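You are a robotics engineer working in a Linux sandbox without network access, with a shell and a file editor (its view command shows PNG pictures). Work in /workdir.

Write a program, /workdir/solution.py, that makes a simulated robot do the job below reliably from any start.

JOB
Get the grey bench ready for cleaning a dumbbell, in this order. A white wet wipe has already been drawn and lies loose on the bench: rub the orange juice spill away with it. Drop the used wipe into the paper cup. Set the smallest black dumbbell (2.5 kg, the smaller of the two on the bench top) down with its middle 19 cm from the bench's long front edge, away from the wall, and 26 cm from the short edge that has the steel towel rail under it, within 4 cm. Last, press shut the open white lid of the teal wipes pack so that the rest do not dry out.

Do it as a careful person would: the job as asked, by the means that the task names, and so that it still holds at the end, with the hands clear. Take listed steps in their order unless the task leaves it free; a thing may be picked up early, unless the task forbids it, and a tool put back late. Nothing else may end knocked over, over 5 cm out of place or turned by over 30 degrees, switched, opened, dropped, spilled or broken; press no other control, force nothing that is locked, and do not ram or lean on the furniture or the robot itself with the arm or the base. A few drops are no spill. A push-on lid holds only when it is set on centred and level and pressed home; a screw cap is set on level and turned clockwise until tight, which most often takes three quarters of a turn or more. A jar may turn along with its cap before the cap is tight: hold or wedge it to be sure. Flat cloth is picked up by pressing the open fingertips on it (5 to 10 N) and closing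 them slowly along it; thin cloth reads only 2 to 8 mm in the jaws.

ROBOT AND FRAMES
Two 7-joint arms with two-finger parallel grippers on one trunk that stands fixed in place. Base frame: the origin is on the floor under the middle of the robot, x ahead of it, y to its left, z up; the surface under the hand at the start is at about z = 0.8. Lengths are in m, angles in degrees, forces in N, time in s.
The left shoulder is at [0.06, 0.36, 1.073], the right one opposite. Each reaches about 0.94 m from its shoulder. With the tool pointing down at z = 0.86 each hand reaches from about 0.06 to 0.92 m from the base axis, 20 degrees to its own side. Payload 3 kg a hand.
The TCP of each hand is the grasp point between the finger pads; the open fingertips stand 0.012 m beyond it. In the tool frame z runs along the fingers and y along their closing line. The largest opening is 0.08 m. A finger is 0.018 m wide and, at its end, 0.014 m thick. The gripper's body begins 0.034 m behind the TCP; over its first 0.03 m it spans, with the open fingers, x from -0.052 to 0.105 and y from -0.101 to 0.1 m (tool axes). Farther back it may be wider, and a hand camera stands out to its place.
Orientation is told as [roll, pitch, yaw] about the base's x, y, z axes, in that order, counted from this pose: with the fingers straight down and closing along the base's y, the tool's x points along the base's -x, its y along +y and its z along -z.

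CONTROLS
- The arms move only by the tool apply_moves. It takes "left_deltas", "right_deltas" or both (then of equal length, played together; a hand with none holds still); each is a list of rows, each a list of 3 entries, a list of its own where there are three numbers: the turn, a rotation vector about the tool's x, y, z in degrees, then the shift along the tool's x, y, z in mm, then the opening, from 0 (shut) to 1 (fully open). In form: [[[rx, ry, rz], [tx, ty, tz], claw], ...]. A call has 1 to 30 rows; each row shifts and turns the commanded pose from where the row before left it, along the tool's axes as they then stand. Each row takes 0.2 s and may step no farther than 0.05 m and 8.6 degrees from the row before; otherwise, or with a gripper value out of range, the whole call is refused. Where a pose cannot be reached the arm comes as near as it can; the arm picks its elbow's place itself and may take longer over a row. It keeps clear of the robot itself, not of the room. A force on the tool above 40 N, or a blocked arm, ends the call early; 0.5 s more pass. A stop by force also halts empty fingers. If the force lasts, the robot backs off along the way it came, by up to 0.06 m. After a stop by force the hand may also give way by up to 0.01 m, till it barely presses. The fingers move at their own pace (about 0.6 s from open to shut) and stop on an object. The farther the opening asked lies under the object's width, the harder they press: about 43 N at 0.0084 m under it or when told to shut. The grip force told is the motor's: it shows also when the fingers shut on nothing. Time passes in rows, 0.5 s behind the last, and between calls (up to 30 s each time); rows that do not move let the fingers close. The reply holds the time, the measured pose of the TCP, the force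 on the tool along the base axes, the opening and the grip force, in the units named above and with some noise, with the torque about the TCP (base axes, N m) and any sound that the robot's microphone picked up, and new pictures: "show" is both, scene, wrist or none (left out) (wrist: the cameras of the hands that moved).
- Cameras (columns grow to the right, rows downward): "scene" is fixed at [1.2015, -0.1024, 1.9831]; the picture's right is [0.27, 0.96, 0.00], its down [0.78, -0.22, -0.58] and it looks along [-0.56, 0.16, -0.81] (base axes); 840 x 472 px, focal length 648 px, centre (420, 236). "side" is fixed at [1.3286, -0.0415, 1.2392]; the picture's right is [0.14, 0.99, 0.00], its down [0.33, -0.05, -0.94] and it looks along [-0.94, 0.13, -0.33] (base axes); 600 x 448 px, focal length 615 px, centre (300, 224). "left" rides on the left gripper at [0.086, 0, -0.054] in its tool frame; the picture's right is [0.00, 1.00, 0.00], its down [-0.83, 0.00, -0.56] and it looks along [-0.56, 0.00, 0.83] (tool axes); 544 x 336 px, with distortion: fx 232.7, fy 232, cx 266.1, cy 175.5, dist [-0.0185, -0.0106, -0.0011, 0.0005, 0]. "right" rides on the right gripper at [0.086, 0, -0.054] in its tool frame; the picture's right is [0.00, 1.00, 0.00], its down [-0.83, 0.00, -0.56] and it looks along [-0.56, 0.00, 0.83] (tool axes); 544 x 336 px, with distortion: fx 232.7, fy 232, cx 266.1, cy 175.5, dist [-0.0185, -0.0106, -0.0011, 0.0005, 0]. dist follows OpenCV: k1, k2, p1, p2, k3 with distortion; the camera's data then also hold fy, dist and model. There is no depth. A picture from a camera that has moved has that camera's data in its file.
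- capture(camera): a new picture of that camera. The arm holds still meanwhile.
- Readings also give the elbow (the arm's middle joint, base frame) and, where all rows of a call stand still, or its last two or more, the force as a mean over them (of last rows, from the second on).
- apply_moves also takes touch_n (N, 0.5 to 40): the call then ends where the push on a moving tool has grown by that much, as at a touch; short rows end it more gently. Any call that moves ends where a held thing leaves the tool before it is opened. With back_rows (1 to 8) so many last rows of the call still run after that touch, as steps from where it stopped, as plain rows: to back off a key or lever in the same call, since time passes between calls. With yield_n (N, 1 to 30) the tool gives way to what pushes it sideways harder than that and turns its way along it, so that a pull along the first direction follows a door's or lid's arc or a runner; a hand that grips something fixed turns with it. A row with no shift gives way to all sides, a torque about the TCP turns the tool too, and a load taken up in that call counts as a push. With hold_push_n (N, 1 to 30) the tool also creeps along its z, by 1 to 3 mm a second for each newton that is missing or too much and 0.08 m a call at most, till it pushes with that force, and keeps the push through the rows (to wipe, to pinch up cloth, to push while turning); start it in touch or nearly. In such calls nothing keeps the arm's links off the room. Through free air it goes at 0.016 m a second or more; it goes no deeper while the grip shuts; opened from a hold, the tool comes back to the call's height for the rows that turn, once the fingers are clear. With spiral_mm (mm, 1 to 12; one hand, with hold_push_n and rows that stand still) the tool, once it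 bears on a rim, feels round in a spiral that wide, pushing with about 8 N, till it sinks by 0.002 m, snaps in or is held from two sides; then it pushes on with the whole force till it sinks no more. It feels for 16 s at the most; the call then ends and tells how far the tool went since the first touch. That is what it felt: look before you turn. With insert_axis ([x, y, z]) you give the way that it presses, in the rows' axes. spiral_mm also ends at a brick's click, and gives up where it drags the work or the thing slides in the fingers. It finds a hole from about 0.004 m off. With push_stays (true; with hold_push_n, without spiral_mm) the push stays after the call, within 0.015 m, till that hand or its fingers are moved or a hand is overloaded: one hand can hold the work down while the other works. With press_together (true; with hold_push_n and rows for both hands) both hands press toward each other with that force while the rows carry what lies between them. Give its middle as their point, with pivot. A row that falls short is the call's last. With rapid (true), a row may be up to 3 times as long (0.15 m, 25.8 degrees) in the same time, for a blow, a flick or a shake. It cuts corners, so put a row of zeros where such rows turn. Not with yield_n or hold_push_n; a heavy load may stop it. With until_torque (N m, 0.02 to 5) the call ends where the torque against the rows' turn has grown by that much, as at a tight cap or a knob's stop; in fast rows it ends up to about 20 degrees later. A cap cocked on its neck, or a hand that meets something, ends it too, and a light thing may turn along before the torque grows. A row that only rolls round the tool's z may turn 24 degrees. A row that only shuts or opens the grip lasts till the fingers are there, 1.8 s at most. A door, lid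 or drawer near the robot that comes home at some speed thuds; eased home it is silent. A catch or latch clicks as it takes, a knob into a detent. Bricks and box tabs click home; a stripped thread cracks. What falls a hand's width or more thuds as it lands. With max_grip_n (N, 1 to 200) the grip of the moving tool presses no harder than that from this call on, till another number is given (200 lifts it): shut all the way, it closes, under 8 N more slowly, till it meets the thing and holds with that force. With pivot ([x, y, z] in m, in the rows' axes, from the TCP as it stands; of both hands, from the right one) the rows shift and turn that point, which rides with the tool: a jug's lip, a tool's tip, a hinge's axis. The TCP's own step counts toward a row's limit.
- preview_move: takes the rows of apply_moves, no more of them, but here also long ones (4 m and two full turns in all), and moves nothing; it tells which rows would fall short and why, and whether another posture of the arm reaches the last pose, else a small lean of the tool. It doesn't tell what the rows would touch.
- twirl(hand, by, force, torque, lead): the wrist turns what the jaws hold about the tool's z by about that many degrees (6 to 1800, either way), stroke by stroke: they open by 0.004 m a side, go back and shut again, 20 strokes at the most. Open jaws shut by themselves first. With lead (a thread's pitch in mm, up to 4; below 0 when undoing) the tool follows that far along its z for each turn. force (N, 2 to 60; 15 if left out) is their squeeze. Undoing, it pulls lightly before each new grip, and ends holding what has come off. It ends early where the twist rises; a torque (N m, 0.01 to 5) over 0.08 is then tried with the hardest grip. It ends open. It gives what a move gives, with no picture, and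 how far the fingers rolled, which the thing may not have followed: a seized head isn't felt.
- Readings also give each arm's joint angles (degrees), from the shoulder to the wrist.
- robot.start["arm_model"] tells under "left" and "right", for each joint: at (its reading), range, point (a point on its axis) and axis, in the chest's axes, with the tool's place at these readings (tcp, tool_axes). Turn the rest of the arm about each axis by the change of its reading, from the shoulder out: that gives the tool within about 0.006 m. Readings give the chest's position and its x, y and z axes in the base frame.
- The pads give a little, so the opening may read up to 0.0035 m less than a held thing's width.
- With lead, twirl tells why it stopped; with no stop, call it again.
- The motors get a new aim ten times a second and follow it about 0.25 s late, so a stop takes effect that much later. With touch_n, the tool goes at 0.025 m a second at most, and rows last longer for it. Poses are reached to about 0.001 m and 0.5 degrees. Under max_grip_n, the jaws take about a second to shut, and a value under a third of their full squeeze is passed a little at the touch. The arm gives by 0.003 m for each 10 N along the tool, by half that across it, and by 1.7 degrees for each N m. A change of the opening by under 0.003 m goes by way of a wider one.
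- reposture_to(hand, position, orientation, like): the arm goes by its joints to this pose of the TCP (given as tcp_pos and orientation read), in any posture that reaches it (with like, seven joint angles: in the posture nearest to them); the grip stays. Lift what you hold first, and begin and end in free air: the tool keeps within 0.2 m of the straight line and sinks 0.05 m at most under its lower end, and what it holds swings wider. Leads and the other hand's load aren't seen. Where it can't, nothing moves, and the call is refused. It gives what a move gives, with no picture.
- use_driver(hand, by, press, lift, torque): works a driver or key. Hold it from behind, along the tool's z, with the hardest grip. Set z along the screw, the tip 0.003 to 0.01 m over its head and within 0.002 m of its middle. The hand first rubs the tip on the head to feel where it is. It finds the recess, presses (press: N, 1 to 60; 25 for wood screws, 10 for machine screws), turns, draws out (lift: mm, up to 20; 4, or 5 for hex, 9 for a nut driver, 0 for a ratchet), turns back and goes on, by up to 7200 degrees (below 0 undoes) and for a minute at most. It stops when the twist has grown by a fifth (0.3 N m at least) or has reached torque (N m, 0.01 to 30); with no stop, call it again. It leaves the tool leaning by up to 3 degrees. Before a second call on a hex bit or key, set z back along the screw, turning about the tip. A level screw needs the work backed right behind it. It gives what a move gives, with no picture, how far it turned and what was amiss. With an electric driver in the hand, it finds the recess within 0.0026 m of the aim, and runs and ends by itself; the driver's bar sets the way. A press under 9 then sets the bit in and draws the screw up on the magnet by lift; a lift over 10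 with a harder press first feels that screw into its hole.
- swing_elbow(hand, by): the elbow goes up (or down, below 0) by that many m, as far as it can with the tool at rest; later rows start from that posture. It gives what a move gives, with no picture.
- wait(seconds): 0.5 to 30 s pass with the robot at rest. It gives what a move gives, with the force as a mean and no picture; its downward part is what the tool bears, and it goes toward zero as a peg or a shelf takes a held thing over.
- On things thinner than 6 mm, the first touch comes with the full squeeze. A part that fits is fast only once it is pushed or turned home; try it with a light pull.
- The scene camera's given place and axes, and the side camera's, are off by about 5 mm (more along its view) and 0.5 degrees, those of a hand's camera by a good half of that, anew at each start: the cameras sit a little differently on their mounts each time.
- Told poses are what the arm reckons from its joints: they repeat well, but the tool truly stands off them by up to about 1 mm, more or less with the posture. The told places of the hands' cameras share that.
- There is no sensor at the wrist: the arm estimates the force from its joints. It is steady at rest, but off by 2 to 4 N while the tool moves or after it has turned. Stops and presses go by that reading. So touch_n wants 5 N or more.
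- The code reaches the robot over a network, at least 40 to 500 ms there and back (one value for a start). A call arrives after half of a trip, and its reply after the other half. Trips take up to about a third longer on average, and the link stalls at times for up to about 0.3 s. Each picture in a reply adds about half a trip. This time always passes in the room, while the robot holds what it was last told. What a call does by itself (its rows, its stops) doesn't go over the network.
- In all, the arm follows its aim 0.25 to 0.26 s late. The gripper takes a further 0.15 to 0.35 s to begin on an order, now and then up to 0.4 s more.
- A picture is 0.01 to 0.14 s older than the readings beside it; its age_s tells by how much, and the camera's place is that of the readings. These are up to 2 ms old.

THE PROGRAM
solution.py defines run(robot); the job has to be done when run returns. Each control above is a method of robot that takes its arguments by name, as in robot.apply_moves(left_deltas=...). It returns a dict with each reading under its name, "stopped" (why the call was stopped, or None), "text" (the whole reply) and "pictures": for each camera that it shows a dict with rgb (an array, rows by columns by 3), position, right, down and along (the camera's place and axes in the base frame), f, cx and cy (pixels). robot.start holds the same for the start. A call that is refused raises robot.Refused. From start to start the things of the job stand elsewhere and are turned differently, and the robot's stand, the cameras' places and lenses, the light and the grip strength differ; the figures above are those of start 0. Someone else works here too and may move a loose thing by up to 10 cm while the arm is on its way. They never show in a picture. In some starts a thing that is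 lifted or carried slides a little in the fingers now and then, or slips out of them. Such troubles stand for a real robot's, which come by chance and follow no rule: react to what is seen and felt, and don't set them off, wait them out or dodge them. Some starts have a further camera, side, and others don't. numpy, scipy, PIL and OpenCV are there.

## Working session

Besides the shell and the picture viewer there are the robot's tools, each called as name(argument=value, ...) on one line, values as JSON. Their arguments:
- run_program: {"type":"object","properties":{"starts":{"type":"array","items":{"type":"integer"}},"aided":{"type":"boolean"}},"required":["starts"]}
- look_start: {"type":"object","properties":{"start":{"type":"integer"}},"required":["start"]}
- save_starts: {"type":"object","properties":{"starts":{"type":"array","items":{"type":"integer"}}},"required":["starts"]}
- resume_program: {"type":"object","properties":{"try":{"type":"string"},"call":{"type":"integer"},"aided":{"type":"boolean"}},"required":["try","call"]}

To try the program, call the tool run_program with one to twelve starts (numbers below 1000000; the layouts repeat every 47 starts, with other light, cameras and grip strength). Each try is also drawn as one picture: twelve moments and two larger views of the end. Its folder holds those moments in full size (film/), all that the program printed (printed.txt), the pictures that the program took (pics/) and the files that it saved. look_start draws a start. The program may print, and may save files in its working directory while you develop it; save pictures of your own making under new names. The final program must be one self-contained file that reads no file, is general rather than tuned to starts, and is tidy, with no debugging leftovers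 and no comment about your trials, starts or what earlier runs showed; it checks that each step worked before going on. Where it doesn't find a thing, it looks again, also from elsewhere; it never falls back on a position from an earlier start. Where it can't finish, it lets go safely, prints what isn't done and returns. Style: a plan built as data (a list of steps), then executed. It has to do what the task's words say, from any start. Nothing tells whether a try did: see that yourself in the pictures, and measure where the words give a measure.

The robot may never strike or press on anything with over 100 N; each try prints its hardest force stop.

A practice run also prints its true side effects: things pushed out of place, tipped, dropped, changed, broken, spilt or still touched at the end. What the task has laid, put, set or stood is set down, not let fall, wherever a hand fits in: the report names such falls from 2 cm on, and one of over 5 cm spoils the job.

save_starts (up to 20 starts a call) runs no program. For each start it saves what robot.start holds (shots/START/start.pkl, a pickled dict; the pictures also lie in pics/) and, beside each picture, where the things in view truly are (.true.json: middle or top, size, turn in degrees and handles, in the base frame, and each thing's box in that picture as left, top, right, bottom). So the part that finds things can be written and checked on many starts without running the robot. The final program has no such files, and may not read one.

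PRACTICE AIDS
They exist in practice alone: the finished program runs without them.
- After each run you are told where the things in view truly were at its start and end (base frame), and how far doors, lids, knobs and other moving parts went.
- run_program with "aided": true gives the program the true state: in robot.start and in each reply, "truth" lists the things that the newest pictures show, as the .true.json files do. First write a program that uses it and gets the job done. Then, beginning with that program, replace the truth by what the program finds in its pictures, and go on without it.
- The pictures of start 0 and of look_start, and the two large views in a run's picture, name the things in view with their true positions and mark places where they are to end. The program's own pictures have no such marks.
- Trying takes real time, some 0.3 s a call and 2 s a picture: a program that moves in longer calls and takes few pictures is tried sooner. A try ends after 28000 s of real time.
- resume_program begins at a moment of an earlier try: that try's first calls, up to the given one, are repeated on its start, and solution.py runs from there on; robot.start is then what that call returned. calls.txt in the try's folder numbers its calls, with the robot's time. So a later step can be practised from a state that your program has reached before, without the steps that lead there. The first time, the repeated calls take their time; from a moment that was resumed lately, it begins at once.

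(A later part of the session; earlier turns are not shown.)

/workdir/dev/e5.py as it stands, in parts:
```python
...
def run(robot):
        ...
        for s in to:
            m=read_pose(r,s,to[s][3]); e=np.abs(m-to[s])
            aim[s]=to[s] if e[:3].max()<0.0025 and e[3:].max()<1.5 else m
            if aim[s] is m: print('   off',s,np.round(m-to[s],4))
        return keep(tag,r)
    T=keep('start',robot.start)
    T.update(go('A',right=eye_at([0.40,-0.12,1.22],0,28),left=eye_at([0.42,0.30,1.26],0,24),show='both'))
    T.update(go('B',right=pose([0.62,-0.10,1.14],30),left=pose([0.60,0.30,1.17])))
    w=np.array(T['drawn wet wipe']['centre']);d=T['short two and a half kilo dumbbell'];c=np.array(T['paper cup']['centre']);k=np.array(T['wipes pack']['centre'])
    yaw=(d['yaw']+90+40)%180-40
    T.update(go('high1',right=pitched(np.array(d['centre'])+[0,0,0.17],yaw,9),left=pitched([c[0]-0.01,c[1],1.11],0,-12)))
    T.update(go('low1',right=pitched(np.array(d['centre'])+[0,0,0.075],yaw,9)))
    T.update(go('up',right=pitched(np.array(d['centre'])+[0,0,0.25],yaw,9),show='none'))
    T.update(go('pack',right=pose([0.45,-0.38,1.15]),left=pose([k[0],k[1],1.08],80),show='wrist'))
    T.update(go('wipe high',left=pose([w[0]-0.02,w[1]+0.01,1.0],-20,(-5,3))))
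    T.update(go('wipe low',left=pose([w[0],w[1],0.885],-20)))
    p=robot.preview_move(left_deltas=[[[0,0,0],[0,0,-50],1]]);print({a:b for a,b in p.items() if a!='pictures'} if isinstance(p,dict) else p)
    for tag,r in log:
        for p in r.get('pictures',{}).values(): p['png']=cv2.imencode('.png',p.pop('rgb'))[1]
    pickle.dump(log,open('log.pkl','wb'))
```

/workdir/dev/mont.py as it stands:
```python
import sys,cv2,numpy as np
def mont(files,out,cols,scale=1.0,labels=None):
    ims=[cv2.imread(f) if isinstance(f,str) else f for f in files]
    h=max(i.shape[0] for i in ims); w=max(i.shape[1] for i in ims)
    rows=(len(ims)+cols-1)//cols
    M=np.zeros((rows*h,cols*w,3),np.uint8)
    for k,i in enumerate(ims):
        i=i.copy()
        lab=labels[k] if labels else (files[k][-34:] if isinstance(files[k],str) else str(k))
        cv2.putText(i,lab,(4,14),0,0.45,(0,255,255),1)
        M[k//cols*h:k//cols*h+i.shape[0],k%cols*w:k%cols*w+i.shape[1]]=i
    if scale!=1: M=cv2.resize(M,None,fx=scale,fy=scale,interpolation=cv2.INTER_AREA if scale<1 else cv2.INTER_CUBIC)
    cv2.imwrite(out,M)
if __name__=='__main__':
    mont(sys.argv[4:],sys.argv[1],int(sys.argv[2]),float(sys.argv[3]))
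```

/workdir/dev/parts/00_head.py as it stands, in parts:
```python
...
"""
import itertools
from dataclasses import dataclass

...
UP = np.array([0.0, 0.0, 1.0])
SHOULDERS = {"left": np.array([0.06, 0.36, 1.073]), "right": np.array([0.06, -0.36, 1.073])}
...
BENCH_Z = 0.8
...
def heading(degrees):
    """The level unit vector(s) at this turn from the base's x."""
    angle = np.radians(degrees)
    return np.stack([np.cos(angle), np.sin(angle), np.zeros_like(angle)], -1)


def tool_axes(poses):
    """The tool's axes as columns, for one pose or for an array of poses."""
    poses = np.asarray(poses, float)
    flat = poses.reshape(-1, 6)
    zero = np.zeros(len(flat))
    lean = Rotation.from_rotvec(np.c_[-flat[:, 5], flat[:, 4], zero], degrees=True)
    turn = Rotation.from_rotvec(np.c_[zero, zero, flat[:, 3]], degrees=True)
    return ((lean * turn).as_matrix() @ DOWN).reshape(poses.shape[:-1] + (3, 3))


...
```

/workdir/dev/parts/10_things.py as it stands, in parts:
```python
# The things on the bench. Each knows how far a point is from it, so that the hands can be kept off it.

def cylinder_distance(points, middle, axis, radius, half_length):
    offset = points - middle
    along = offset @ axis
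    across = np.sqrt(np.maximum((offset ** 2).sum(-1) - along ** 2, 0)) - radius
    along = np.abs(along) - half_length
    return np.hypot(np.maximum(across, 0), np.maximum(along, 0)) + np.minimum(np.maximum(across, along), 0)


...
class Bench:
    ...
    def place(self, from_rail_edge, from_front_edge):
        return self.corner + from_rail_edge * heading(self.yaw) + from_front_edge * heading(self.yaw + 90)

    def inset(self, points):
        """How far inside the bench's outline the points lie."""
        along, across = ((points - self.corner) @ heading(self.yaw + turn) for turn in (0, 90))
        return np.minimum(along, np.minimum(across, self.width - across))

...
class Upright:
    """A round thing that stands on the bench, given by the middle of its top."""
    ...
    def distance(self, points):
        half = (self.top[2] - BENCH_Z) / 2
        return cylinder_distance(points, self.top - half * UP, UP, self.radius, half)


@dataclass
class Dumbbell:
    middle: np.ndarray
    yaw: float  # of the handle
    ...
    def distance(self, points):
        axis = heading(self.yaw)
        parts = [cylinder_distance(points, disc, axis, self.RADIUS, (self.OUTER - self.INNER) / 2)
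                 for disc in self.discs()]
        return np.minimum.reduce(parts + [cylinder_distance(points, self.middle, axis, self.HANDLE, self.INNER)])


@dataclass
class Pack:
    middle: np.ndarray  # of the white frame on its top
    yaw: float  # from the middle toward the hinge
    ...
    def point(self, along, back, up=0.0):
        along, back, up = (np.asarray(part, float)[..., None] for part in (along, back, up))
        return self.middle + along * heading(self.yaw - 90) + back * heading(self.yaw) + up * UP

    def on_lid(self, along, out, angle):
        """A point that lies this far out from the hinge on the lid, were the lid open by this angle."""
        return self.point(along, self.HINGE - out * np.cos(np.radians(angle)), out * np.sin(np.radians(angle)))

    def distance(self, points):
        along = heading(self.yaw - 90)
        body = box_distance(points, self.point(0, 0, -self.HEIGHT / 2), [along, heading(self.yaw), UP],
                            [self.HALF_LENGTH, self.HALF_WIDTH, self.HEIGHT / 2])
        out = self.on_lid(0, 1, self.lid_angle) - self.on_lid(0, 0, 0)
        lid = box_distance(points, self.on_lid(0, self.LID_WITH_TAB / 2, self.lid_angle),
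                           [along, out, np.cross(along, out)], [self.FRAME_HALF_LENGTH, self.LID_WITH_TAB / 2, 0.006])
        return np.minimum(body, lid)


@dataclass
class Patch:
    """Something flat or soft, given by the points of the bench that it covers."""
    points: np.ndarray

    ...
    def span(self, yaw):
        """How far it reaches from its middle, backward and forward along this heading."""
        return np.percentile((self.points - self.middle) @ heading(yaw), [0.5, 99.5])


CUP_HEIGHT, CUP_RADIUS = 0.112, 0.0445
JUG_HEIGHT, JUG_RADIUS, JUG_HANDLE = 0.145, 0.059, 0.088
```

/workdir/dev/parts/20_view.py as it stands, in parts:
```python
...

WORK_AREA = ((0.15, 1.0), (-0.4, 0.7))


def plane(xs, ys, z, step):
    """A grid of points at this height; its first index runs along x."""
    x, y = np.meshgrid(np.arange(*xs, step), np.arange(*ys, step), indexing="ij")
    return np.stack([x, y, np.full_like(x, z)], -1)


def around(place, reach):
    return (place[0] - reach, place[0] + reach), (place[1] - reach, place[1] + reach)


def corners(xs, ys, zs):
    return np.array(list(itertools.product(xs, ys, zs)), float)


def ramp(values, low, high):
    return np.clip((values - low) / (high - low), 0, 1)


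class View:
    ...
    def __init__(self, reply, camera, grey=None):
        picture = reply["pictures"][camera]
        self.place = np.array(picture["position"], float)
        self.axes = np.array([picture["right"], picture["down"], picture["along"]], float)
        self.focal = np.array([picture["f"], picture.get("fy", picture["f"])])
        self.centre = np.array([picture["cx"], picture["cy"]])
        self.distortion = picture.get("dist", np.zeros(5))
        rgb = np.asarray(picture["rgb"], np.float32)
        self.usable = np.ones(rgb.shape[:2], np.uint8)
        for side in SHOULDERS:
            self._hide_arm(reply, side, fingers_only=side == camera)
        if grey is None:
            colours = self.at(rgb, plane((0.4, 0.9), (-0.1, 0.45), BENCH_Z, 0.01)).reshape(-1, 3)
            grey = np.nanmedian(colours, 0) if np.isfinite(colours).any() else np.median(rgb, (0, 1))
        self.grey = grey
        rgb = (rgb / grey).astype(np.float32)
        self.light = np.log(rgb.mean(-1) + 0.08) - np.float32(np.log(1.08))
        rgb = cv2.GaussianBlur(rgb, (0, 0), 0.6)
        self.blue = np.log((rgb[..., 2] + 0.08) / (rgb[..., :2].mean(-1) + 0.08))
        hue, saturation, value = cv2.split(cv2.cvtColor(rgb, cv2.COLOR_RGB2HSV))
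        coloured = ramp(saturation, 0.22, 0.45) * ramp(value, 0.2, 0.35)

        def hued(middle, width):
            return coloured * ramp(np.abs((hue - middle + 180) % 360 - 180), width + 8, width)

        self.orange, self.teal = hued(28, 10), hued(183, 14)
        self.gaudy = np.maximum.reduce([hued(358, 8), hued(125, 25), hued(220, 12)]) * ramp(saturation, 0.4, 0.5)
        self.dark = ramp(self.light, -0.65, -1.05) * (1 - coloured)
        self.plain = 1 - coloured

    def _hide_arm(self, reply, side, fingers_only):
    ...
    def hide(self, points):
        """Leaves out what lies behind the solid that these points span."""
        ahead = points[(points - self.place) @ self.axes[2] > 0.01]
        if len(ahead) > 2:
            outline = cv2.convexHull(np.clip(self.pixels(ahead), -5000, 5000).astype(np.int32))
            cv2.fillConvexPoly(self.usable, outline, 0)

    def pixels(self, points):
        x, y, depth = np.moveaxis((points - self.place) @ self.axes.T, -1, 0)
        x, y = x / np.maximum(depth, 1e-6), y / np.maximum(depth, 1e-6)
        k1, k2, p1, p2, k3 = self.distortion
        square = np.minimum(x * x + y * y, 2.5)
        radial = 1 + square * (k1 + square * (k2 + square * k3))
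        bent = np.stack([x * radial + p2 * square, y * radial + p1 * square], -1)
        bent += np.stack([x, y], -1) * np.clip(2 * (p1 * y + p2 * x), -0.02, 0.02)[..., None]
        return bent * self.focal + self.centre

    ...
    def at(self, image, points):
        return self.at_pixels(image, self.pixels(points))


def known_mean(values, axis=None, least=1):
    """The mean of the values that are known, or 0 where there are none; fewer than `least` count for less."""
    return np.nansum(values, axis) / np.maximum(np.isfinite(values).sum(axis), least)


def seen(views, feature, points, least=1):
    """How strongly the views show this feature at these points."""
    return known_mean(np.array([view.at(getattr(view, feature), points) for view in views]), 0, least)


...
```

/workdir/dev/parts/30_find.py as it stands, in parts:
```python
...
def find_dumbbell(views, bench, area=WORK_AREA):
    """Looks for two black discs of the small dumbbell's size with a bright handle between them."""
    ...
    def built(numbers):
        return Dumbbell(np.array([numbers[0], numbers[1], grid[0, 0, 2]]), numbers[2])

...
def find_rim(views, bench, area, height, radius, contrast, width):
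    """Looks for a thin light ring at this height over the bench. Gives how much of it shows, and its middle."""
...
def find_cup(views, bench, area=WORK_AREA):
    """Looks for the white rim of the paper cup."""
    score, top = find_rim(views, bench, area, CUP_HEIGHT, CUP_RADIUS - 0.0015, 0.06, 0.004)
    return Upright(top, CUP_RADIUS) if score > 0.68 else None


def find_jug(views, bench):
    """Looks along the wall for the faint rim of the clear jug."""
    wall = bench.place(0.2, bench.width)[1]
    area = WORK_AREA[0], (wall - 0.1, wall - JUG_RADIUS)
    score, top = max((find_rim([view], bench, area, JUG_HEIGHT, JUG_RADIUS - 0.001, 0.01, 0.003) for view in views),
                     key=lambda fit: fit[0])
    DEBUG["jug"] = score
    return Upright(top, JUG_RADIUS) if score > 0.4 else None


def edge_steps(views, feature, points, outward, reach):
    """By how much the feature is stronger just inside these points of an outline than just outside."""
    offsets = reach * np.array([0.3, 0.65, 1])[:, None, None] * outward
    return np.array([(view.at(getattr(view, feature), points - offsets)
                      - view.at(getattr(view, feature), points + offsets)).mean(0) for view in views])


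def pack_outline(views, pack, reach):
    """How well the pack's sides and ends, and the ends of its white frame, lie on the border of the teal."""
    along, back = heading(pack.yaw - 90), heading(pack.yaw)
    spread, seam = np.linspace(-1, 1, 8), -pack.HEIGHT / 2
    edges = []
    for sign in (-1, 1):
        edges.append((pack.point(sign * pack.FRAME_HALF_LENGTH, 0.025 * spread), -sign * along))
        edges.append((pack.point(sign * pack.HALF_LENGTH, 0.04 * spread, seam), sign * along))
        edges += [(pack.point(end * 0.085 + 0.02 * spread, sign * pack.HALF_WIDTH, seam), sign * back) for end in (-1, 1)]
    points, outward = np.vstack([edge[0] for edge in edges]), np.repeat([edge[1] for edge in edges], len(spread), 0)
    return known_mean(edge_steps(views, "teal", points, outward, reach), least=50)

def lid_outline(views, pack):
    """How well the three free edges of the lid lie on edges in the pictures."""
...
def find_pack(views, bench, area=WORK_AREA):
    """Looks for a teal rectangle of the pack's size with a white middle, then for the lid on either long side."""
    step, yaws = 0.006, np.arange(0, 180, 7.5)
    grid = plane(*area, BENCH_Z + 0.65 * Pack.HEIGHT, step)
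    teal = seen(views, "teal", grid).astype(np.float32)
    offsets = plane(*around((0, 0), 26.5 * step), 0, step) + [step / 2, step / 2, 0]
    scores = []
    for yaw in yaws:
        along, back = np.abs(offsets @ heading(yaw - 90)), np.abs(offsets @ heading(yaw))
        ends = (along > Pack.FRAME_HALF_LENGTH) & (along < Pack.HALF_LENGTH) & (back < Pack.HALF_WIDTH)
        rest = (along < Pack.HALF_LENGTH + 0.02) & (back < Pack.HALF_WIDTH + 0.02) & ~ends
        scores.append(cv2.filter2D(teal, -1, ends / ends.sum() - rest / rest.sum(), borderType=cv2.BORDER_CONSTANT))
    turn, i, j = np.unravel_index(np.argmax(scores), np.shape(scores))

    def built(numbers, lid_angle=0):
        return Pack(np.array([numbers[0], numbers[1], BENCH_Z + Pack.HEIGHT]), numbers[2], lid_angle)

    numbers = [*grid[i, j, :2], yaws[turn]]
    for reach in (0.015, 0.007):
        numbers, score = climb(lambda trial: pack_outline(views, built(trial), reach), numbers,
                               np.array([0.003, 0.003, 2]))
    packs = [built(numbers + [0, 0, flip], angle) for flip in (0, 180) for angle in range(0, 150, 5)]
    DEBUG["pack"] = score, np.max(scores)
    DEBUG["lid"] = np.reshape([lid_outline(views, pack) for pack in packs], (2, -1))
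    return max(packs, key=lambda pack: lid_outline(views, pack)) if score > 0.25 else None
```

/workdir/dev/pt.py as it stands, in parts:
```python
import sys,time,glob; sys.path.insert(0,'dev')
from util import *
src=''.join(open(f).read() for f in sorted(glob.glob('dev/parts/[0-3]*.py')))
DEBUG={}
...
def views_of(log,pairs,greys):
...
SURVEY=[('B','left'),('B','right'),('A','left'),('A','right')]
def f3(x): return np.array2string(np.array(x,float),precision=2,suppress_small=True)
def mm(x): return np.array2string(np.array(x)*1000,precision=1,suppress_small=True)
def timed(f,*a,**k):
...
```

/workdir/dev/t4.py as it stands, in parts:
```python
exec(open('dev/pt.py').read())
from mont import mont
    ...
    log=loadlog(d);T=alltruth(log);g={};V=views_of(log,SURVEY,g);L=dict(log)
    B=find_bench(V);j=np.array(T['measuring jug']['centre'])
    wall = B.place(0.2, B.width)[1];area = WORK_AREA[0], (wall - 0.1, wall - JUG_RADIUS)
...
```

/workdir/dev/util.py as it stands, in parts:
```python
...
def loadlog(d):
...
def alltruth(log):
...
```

View /workdir/view/a.png

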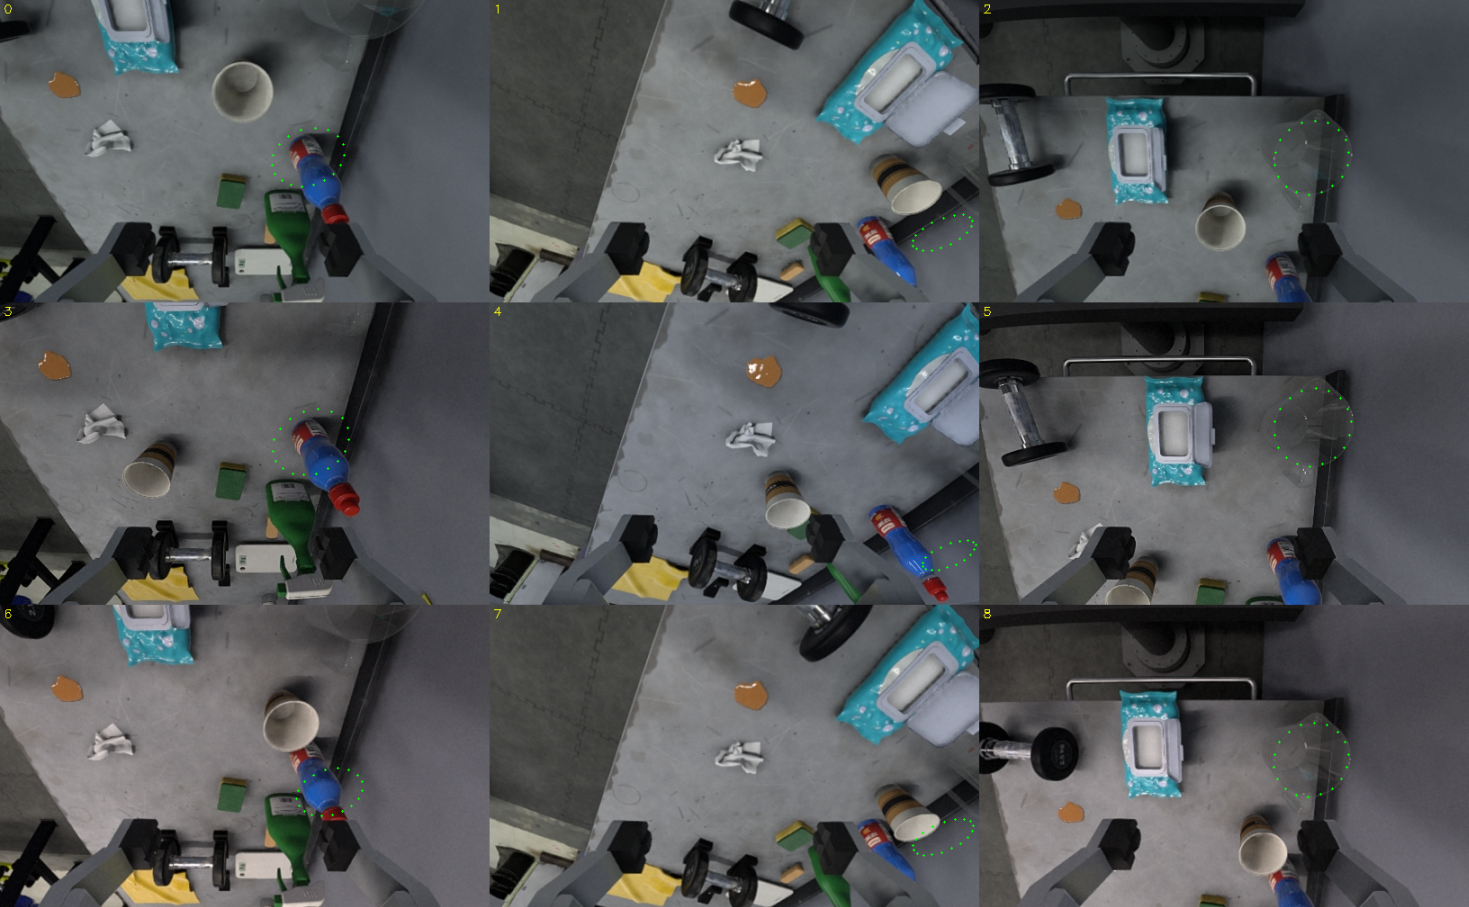

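```bash
cd /workdir; python3 dev/mont.py view/a.png 4 0.75 runs/003_start0/pics/{015_left,017_left,021_left,024_left,025_right}.png runs/004_start0/pics/{027_left,028_left,030_right,031_left,032_right,036_left,038_left,040_left}.png runs/006_start0/pics/{083_left,084_left,085_left}.png
```

```text
[ WARN:0@0.083] global loadsave.cpp:275 findDecoder imread_('runs/004_start0/pics/036_left.png'): can't open/read file: check file path/integrity
[ WARN:0@0.084] global loadsave.cpp:275 findDecoder imread_('runs/004_start0/pics/038_left.png'): can't open/read file: check file path/integrity
[ WARN:0@0.084] global loadsave.cpp:275 findDecoder imread_('runs/004_start0/pics/040_left.png'): can't open/read file: check file path/integrity
Traceback (most recent call last):
  File "/workdir/dev/mont.py", line 15, in <module>
    mont(sys.argv[4:],sys.argv[1],int(sys.argv[2]),float(sys.argv[3]))
    ~~~~^^^^^^^^^^^^^^^^^^^^^^^^^^^^^^^^^^^^^^^^^^^^^^^^^^^^^^^^^^^^^^
  File "/workdir/dev/mont.py", line 4, in mont
    h=max(i.shape[0] for i in ims); w=max(i.shape[1] for i in ims)
  File "/workdir/dev/mont.py", line 4, in <genexpr>
    h=max(i.shape[0] for i in ims); w=max(i.shape[1] for i in ims)
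          ^^^^^^^
AttributeError: 'NoneType' object has no attribute 'shape'
```

View /workdir/view/a.png

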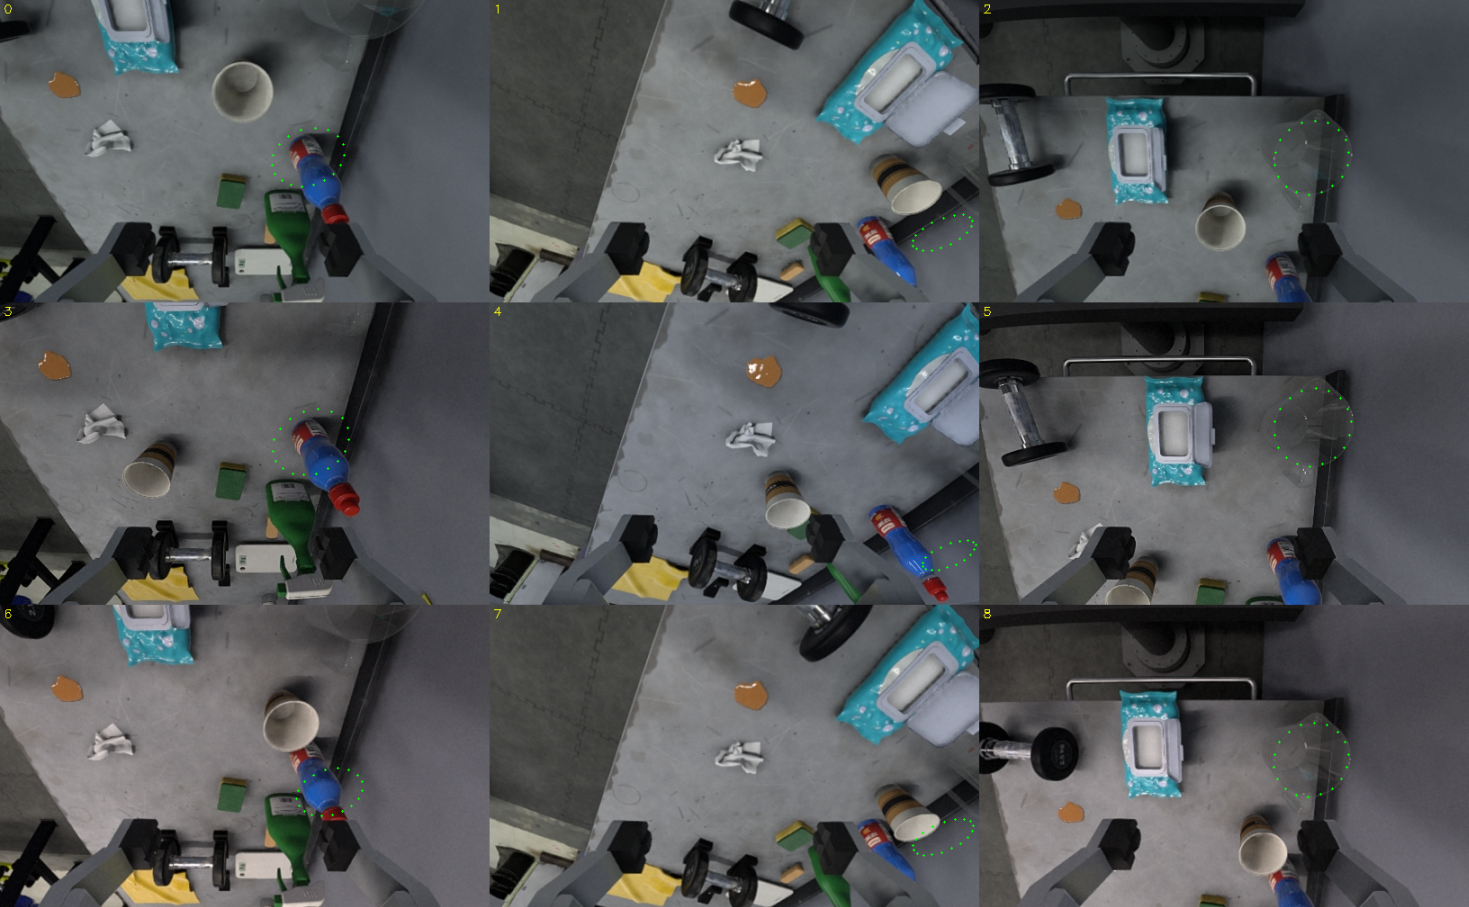

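```bash
cd /workdir; f(){ ls runs/00[3-6]_start0/pics/$1.png | head -1; }; python3 dev/mont.py view/a.png 4 0.75 $(for n in 015_left 017_left 021_left 024_left 025_right 027_left 028_left 030_right 031_left 032_right 036_left 038_left 040_left 083_left 084_left 085_left; do f $n; done)
```

```text
(no output)
```

View /workdir/view/a.png

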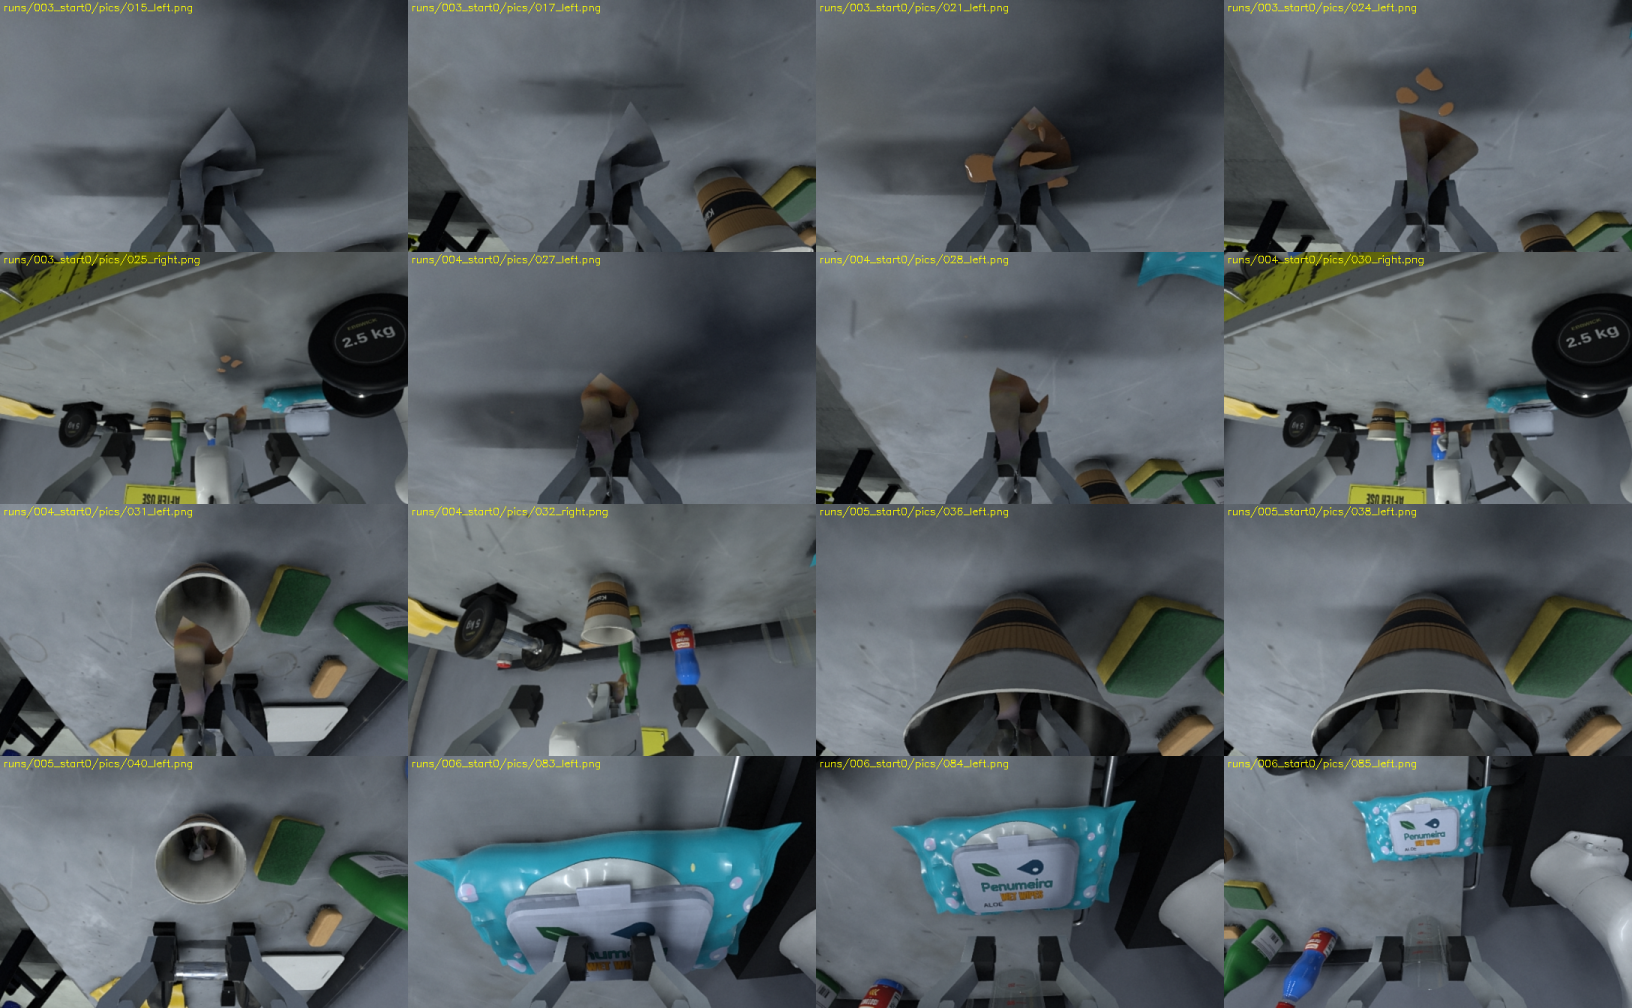

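```bash
cd /workdir; python3 - <<'EOF'
p='dev/parts/30_find.py';s=open(p).read()
s=s[:s.index('def find_jug')]+'''def find_jug(views, bench):
    """Looks along the wall for the faint rim of the clear jug, with nothing coloured in it."""
    wall = bench.place(0.2, bench.width)[1]
    area = WORK_AREA[0], (wall - 0.1, wall - JUG_RADIUS)
    fits = [(0, None)]
    for view in views:
        score, top = find_rim([view], bench, area, JUG_HEIGHT, JUG_RADIUS - 0.001, 0.01, 0.003)
        if seen([view], "gaudy", plane(*around(top, JUG_RADIUS), top[2], 0.005)).mean() < 0.03:
            fits.append((score, top))
    score, top = max(fits, key=lambda fit: fit[0])
    DEBUG["jug"] = score
    return Upright(top, JUG_RADIUS) if score > 0.35 else None


def find_bottles(views, bench):
    """Gives the places where something red, green or blue stands from the bench up."""
    grid = plane(*WORK_AREA, BENCH_Z, 0.006)
    column = np.array([seen(views, "gaudy", grid + height * UP) for height in np.linspace(0.02, 0.17, 11)]).mean(0)
    labels, count = ndimage.label((column > 0.4) & (bench.inset(grid) > 0))
    bottles = []
    for label in range(1, count + 1):
        if (labels == label).sum() > 12:
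            middle, radius = cv2.minEnclosingCircle(grid[labels == label][:, :2].astype(np.float32) * 1000)
            bottles.append(Upright(np.array([*middle, 0]) / 1000 + (BENCH_Z + BOTTLE_HEIGHT) * UP, radius / 1000 + 0.008))
    return bottles


'''+s[s.index('def edge_steps'):]
a=s.index('    packs = [built(numbers + [0, 0, flip]')
s=s[:a]+'''    standing = max((built(numbers + [0, 0, flip], angle) for flip in (0, 180) for angle in range(100, 135, 5)),
                   key=lambda pack: lid_outline(views, pack))
    DEBUG["pack"] = score, lid_outline(views, standing)
    if score < 0.25:
        return None
    return standing if lid_outline(views, standing) > 0.72 else built(numbers)


def round_brush(radius):
    return cv2.getStructuringElement(cv2.MORPH_ELLIPSE, (2 * radius + 1, 2 * radius + 1))


def workable(grid, bench):
    """Where on this grid the bench's top lies open to the left hand."""
    return (bench.inset(grid) > 0.012) & (np.linalg.norm((grid - SHOULDERS["left"])[..., :2], axis=-1) < 0.92)


def strongest_patch(grid, evidence):
    """The points that show something, as far as they lie about the densest of them."""
    densest = np.unravel_index(np.argmax(cv2.GaussianBlur(evidence, (0, 0), 0.02 / PATCH_STEP)), evidence.shape)
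    return ((evidence > 0.4) & (np.linalg.norm(grid - grid[densest], axis=-1) < 0.08)).astype(np.uint8)


def find_juice(views, bench, area=WORK_AREA):
    """Looks for orange that lies flat on the bench."""
    grid = plane(*area, BENCH_Z, PATCH_STEP)
    wet = strongest_patch(grid, seen(views, "orange", grid, min(len(views), 3)) * workable(grid, bench))
    DEBUG["juice"] = wet.sum() * 0.04
    return Patch(grid[wet > 0]) if wet.sum() > 2 else None


def find_wipe(views, bench, area=WORK_AREA):
    """Looks for a heap of sharp creases, white or stained, away from all that is black or of another colour."""
    grid = plane(*area, BENCH_Z + 0.012, PATCH_STEP)
    creases = []
    for view in views:
        light = view.at(view.light, grid)
        known = cv2.erode(np.isfinite(light).astype(np.uint8), round_brush(1))
        edges = cv2.morphologyEx(np.nan_to_num(light), cv2.MORPH_GRADIENT, round_brush(1))
        black = cv2.erode((view.at(view.light, grid) < -1.2).astype(np.uint8), round_brush(4))
        foreign = cv2.erode((view.at(view.gaudy + view.teal, grid) > 0.5).astype(np.uint8), round_brush(1))
        clear = cv2.dilate(black | foreign, round_brush(10)) == 0
        creases.append(np.where(known, ramp(edges, 0.12, 0.26) * clear, np.nan))
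    heap = strongest_patch(grid, known_mean(np.array(creases), 0, min(len(views), 2)) * workable(grid, bench))
    heap = ndimage.binary_fill_holes(cv2.morphologyEx(heap, cv2.MORPH_CLOSE, round_brush(6)))
    labels, _ = ndimage.label(cv2.morphologyEx(heap.astype(np.uint8), cv2.MORPH_OPEN, round_brush(2)))
    sizes = np.bincount(labels.ravel(), minlength=2)[1:] * PATCH_STEP ** 2
    DEBUG["wipe"] = sizes.max() * 1e4
    DEBUG["heap"] = known_mean(np.array(creases), 0, min(len(views), 2)) * workable(grid, bench), labels == sizes.argmax() + 1
    return Patch(grid[labels == sizes.argmax() + 1]) if sizes.max() > 0.001 else None

'''
open(p,'w').write(s)

p='dev/parts/20_view.py';s=open(p).read()
s=s.replace('''WORK_AREA = ((0.15, 1.0), (-0.4, 0.7))
''','''WORK_AREA = ((0.15, 1.0), (-0.4, 0.7))
PATCH_STEP = 0.002
''')
s=s.replace('''def corners(xs, ys, zs):
    return np.array(list(itertools.product(xs, ys, zs)), float)


''','')
s=s.replace('''        self.plain = 1 - coloured
''','')
s=s.replace('''    def pixels(self, points):''','''    def without(self, things):
        """The same view with these things left out."""
        view = copy.copy(self)
        view.usable = self.usable.copy()
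        for thing in things:
            for solid in thing.solids():
                view.hide(solid)
        return view

    def pixels(self, points):''')
open(p,'w').write(s)

p='dev/parts/00_head.py';s=open(p).read()
s=s.replace('import itertools\n','import copy\nimport itertools\n')
s=s.replace('''def tool_axes(''','''def corners(*values):
    """Every combination of these values, one to a row."""
    return np.array(list(itertools.product(*values)), float)


def tool_axes(''')
open(p,'w').write(s)

p='dev/parts/10_things.py';s=open(p).read()
s=s.replace('''# The things on the bench. Each knows how far a point is from it, so that the hands can be kept off it.
''','''# The things on the bench. Each tells how far a point is from it, which keeps the hands off it, and gives the
# corners of solids that enclose it, which lets a picture be read without it.

CUP_HEIGHT, CUP_RADIUS = 0.112, 0.0445
JUG_HEIGHT, JUG_RADIUS = 0.145, 0.059
BOTTLE_HEIGHT = 0.27

''')
s=s[:s.index('CUP_HEIGHT, CUP_RADIUS = 0.112, 0.0445\nJUG_HEIGHT, JUG_RADIUS, JUG_HANDLE')]
s=s.replace('''        return cylinder_distance(points, self.top - half * UP, UP, self.radius, half)
''','''        return cylinder_distance(points, self.top - half * UP, UP, self.radius, half)

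    def solids(self):
        rim = self.top + (self.radius + 0.007) * heading(np.arange(0, 360, 30.0))
        return [np.vstack([rim + 0.005 * UP, rim * [1, 1, 0] + BENCH_Z * UP])]
''')
s=s.replace('''        return np.minimum.reduce(parts + [cylinder_distance(points, self.middle, axis, self.HANDLE, self.INNER)])
''','''        return np.minimum.reduce(parts + [cylinder_distance(points, self.middle, axis, self.HANDLE, self.INNER)])

    def solids(self):
        ring = (self.RADIUS + 0.007) * heading(np.arange(0, 360, 30.0))[:, :2] @ [heading(self.yaw + 90), UP]
        return [np.vstack([self.middle + ring + side * (self.OUTER + 0.007) * heading(self.yaw) for side in (-1, 1)])]
''')
s=s.replace('''        return np.minimum(body, lid)
''','''        return np.minimum(body, lid)

    def solids(self):
        body = corners([-1, 1], [-1, 1], [-1, 0]) * [self.HALF_LENGTH + 0.01, self.HALF_WIDTH + 0.01, self.HEIGHT]
        lid = corners([-1, 1], [0, 1], [-10, 10]) * [self.FRAME_HALF_LENGTH + 0.01, self.LID_WITH_TAB + 0.01, 1]
        return [self.point(*body.T), self.on_lid(*(lid + [0, 0, self.lid_angle]).T)]
''')
s=s.replace('''heading(yaw), [0.5, 99.5])
''','''heading(yaw), [0.5, 99.5])

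    def solids(self):
        return [(self.points[:, None] + 0.008 * heading(np.arange(0, 360, 60.0))).reshape(-1, 3)]
''')
open(p,'w').write(s)
EOF
cat > dev/t3.py <<'EOF'
exec(open('dev/pt.py').read())
from mont import mont
ims=[]
for d in sorted(glob.glob('runs/007_*')):
    log=loadlog(d);T=alltruth(log);g={};V=views_of(log,SURVEY,g)
    B=timed(find_bench,V);o=B.corner
    C=find_cup(V,B);J=find_jug(V,B);P=find_pack(V,B);D=find_dumbbell(V,B);bt=find_bottles(V,B)
    print(d,'jug',J and mm((J.top-T['measuring jug']['centre'])[:2]),f3(DEBUG['jug']),'pack',f3(DEBUG['pack']),P.yaw.round(),P.lid_angle,'bottles',[(mm((b.top-o)[:2]),round(b.radius,3)) for b in bt])
    things=[C,J,P,D]+bt
    ju=timed(find_juice,[v.without(things) for v in V],B);print('   juice',mm(ju.middle-o),mm(ju.span(0)),mm(ju.span(90)),f3(DEBUG['juice']),DEBUG['t'])
    t=T['drawn wet wipe']
    for nm,vs,area in(('survey',V,WORK_AREA),('high',views_of(log,[('wipe high','left')],g),around(t['centre'],0.16)),('low',views_of(log,[('wipe low','left')],g),around(t['centre'],0.16))):
        W=timed(find_wipe,[v.without(things+[ju]) for v in vs],B,area);print('   wipe',nm,W and (mm((W.middle-t['centre'])[:2]),mm(W.span(0)),mm(W.span(90))),f3(DEBUG['wipe']),DEBUG['t'])
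        e,m=DEBUG['heap'];im=(np.dstack([e,e,np.maximum(e,m*0.6)])*255).astype(np.uint8);ims.append(cv2.resize(im,(int(im.shape[1]*240/im.shape[0]),240),interpolation=cv2.INTER_AREA))
mont(ims,'view/a.png',6,0.85)
EOF
python3 dev/t3.py
```

```text
runs/007_start1 jug [-11.4  -1.5] 0.55 pack [0.57 1.  ] 90.0 125 bottles [('[423.5 706.2]', 0.105), ('[539.8 656.2]', 0.114)]
   juice [260.  187.6   0. ] [-27.2  22.8] [-34.5  32.5] 27.8 0.1
   wipe survey ('[-4.4  8. ]', '[-48.6  43.4]', '[-64.  52.]') 68.4 0.3
   wipe high ('[-6.6  8.1]', '[-47.4  42.6]', '[-58.1  53.9]') 65.04 0.0
   wipe low ('[-5.1 11.2]', '[-50.9  47.1]', '[-67.2  51.7]') 84.4 0.0
runs/007_start12 jug [-19.1  -3.9] 0.72 pack [0.6 1. ] 90.0 125 bottles [('[433.1 698.6]', 0.106), ('[556.1 629.6]', 0.117)]
   juice [258.4 190.    0. ] [-27.3  22.7] [-33.4  30.6] 26.48 0.1
   wipe survey ('[-3.6  3.9]', '[-45.4  42.6]', '[-43.9  50.1]') 55.28 0.3
   wipe high ('[-9.7  7.1]', '[-46.3  42.2]', '[-55.1  50.9]') 61.8 0.0
   wipe low ('[-9.7 11.4]', '[-48.3  47.7]', '[-65.4  52.6]') 75.84 0.0
runs/007_start15 jug [-9.3 -7.8] 0.7 pack [0.56 0.95] 90.0 125 bottles [('[443.6 694.1]', 0.116), ('[569.6 652.1]', 0.126)]
   juice [257.7 187.    0. ] [-27.4  23.9] [-34.2  31.1] 26.84 0.1
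   wipe survey ('[-6.7 14. ]', '[-46.3  43.7]', '[-48.  50.]') 62.08 0.3
   wipe high ('[-1.3  4.9]', '[-45.3  41.9]', '[-54.9  51.1]') 61.72 0.0
   wipe low ('[-3.4  8.3]', '[-48.6  47.4]', '[-64.3  51.7]') 70.56 0.0
runs/007_start18 jug [-15.6  -6.3] 0.84 pack [0.65 1.  ] 90.0 125 bottles [('[429.  684.8]', 0.108), ('[525.  597.8]', 0.073)]
   juice [260.5 187.    0. ] [-27.3  22.6] [-31.2  28.8] 24.72 0.1
   wipe survey ('[-4.8 10.1]', '[-46.2  41.8]', '[-49.9  49.9]') 65.12 0.3
   wipe high ('[-5.   8.4]', '[-47.  43.]', '[-54.4  51.6]') 61.36 0.0
   wipe low ('[-5.1 11.4]', '[-49.4  45.5]', '[-63.4  52.6]') 78.32 0.0
runs/007_start19 jug [-10.2  -3.7] 0.52 pack [0.62 1.  ] 90.0 125 bottles [('[444.6 697.5]', 0.113), ('[573.6 649.5]', 0.129)]
   juice [263.3 179.5   0. ] [-26.6  23.4] [-33.3  31.3] 26.68 0.1
   wipe survey ('[-5.6 10.1]', '[-45.4  38.6]', '[-50.1  51.9]') 59.12 0.3
   wipe high ('[-2.7  6.4]', '[-47.3  42.7]', '[-60.4  53.6]') 66.16 0.0
   wipe low ('[-1.8  9.8]', '[-52.2  47.8]', '[-67.8  54.2]') 85.36 0.0
runs/007_start54 jug [-15.    0.7] 0.63 pack [0.56 0.99] 91.0 125 bottles [('[418.5 709.8]', 0.1), ('[553.5 661.8]', 0.098)]
   juice [259.  189.3   0. ] [-27.5  24.5] [-31.5  29.9] 26.6 0.1
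   wipe survey ('[-3.   9.4]', '[-46.  44.]', '[-51.4  54.2]') 65.84 0.3
   wipe high ('[-7.5 13.7]', '[-46.5  42.3]', '[-53.7  50.3]') 60.88 0.0
   wipe low ('[-9.  15.6]', '[-49.   45.1]', '[-63.6  50.4]') 71.96 0.0
runs/007_start56 jug [-13.4  -5.4] 0.72 pack [0.66 1.  ] 91.0 125 bottles [('[442.3 712.8]', 0.122), ('[565.3 661.8]', 0.132)]
   juice [257.7 192.7   0. ] [-26.4  23.6] [-30.9  29.1] 25.36 0.1
   wipe survey ('[-3.8 10.7]', '[-41.2  42.8]', '[-52.6  53.3]') 64.76 0.3
   wipe high ('[-5.6  8.5]', '[-46.4  42.2]', '[-54.5  51.5]') 61.6 0.0
   wipe low ('[-4.2 11.1]', '[-49.8  44.2]', '[-65.1  50.9]') 80.24 0.0
runs/007_start8 jug [-15.3  -2.3] 0.56 pack [0.62 1.  ] 90.0 125 bottles [('[431.6 697.8]', 0.098), ('[551.9 659. ]', 0.105)]
   juice [259.  189.6   0. ] [-27.1  22.9] [-31.6  30.1] 25.2 0.1
   wipe survey ('[-11.3   9.4]', '[-47.7  44.3]', '[-57.4  54.6]') 68.72 0.2
   wipe high ('[-7.5 10. ]', '[-46.5  41.5]', '[-54.5  52. ]') 61.8 0.0
   wipe low ('[-7.4 13.4]', '[-50.6  45.4]', '[-65.4  50.6]') 80.04 0.0
```

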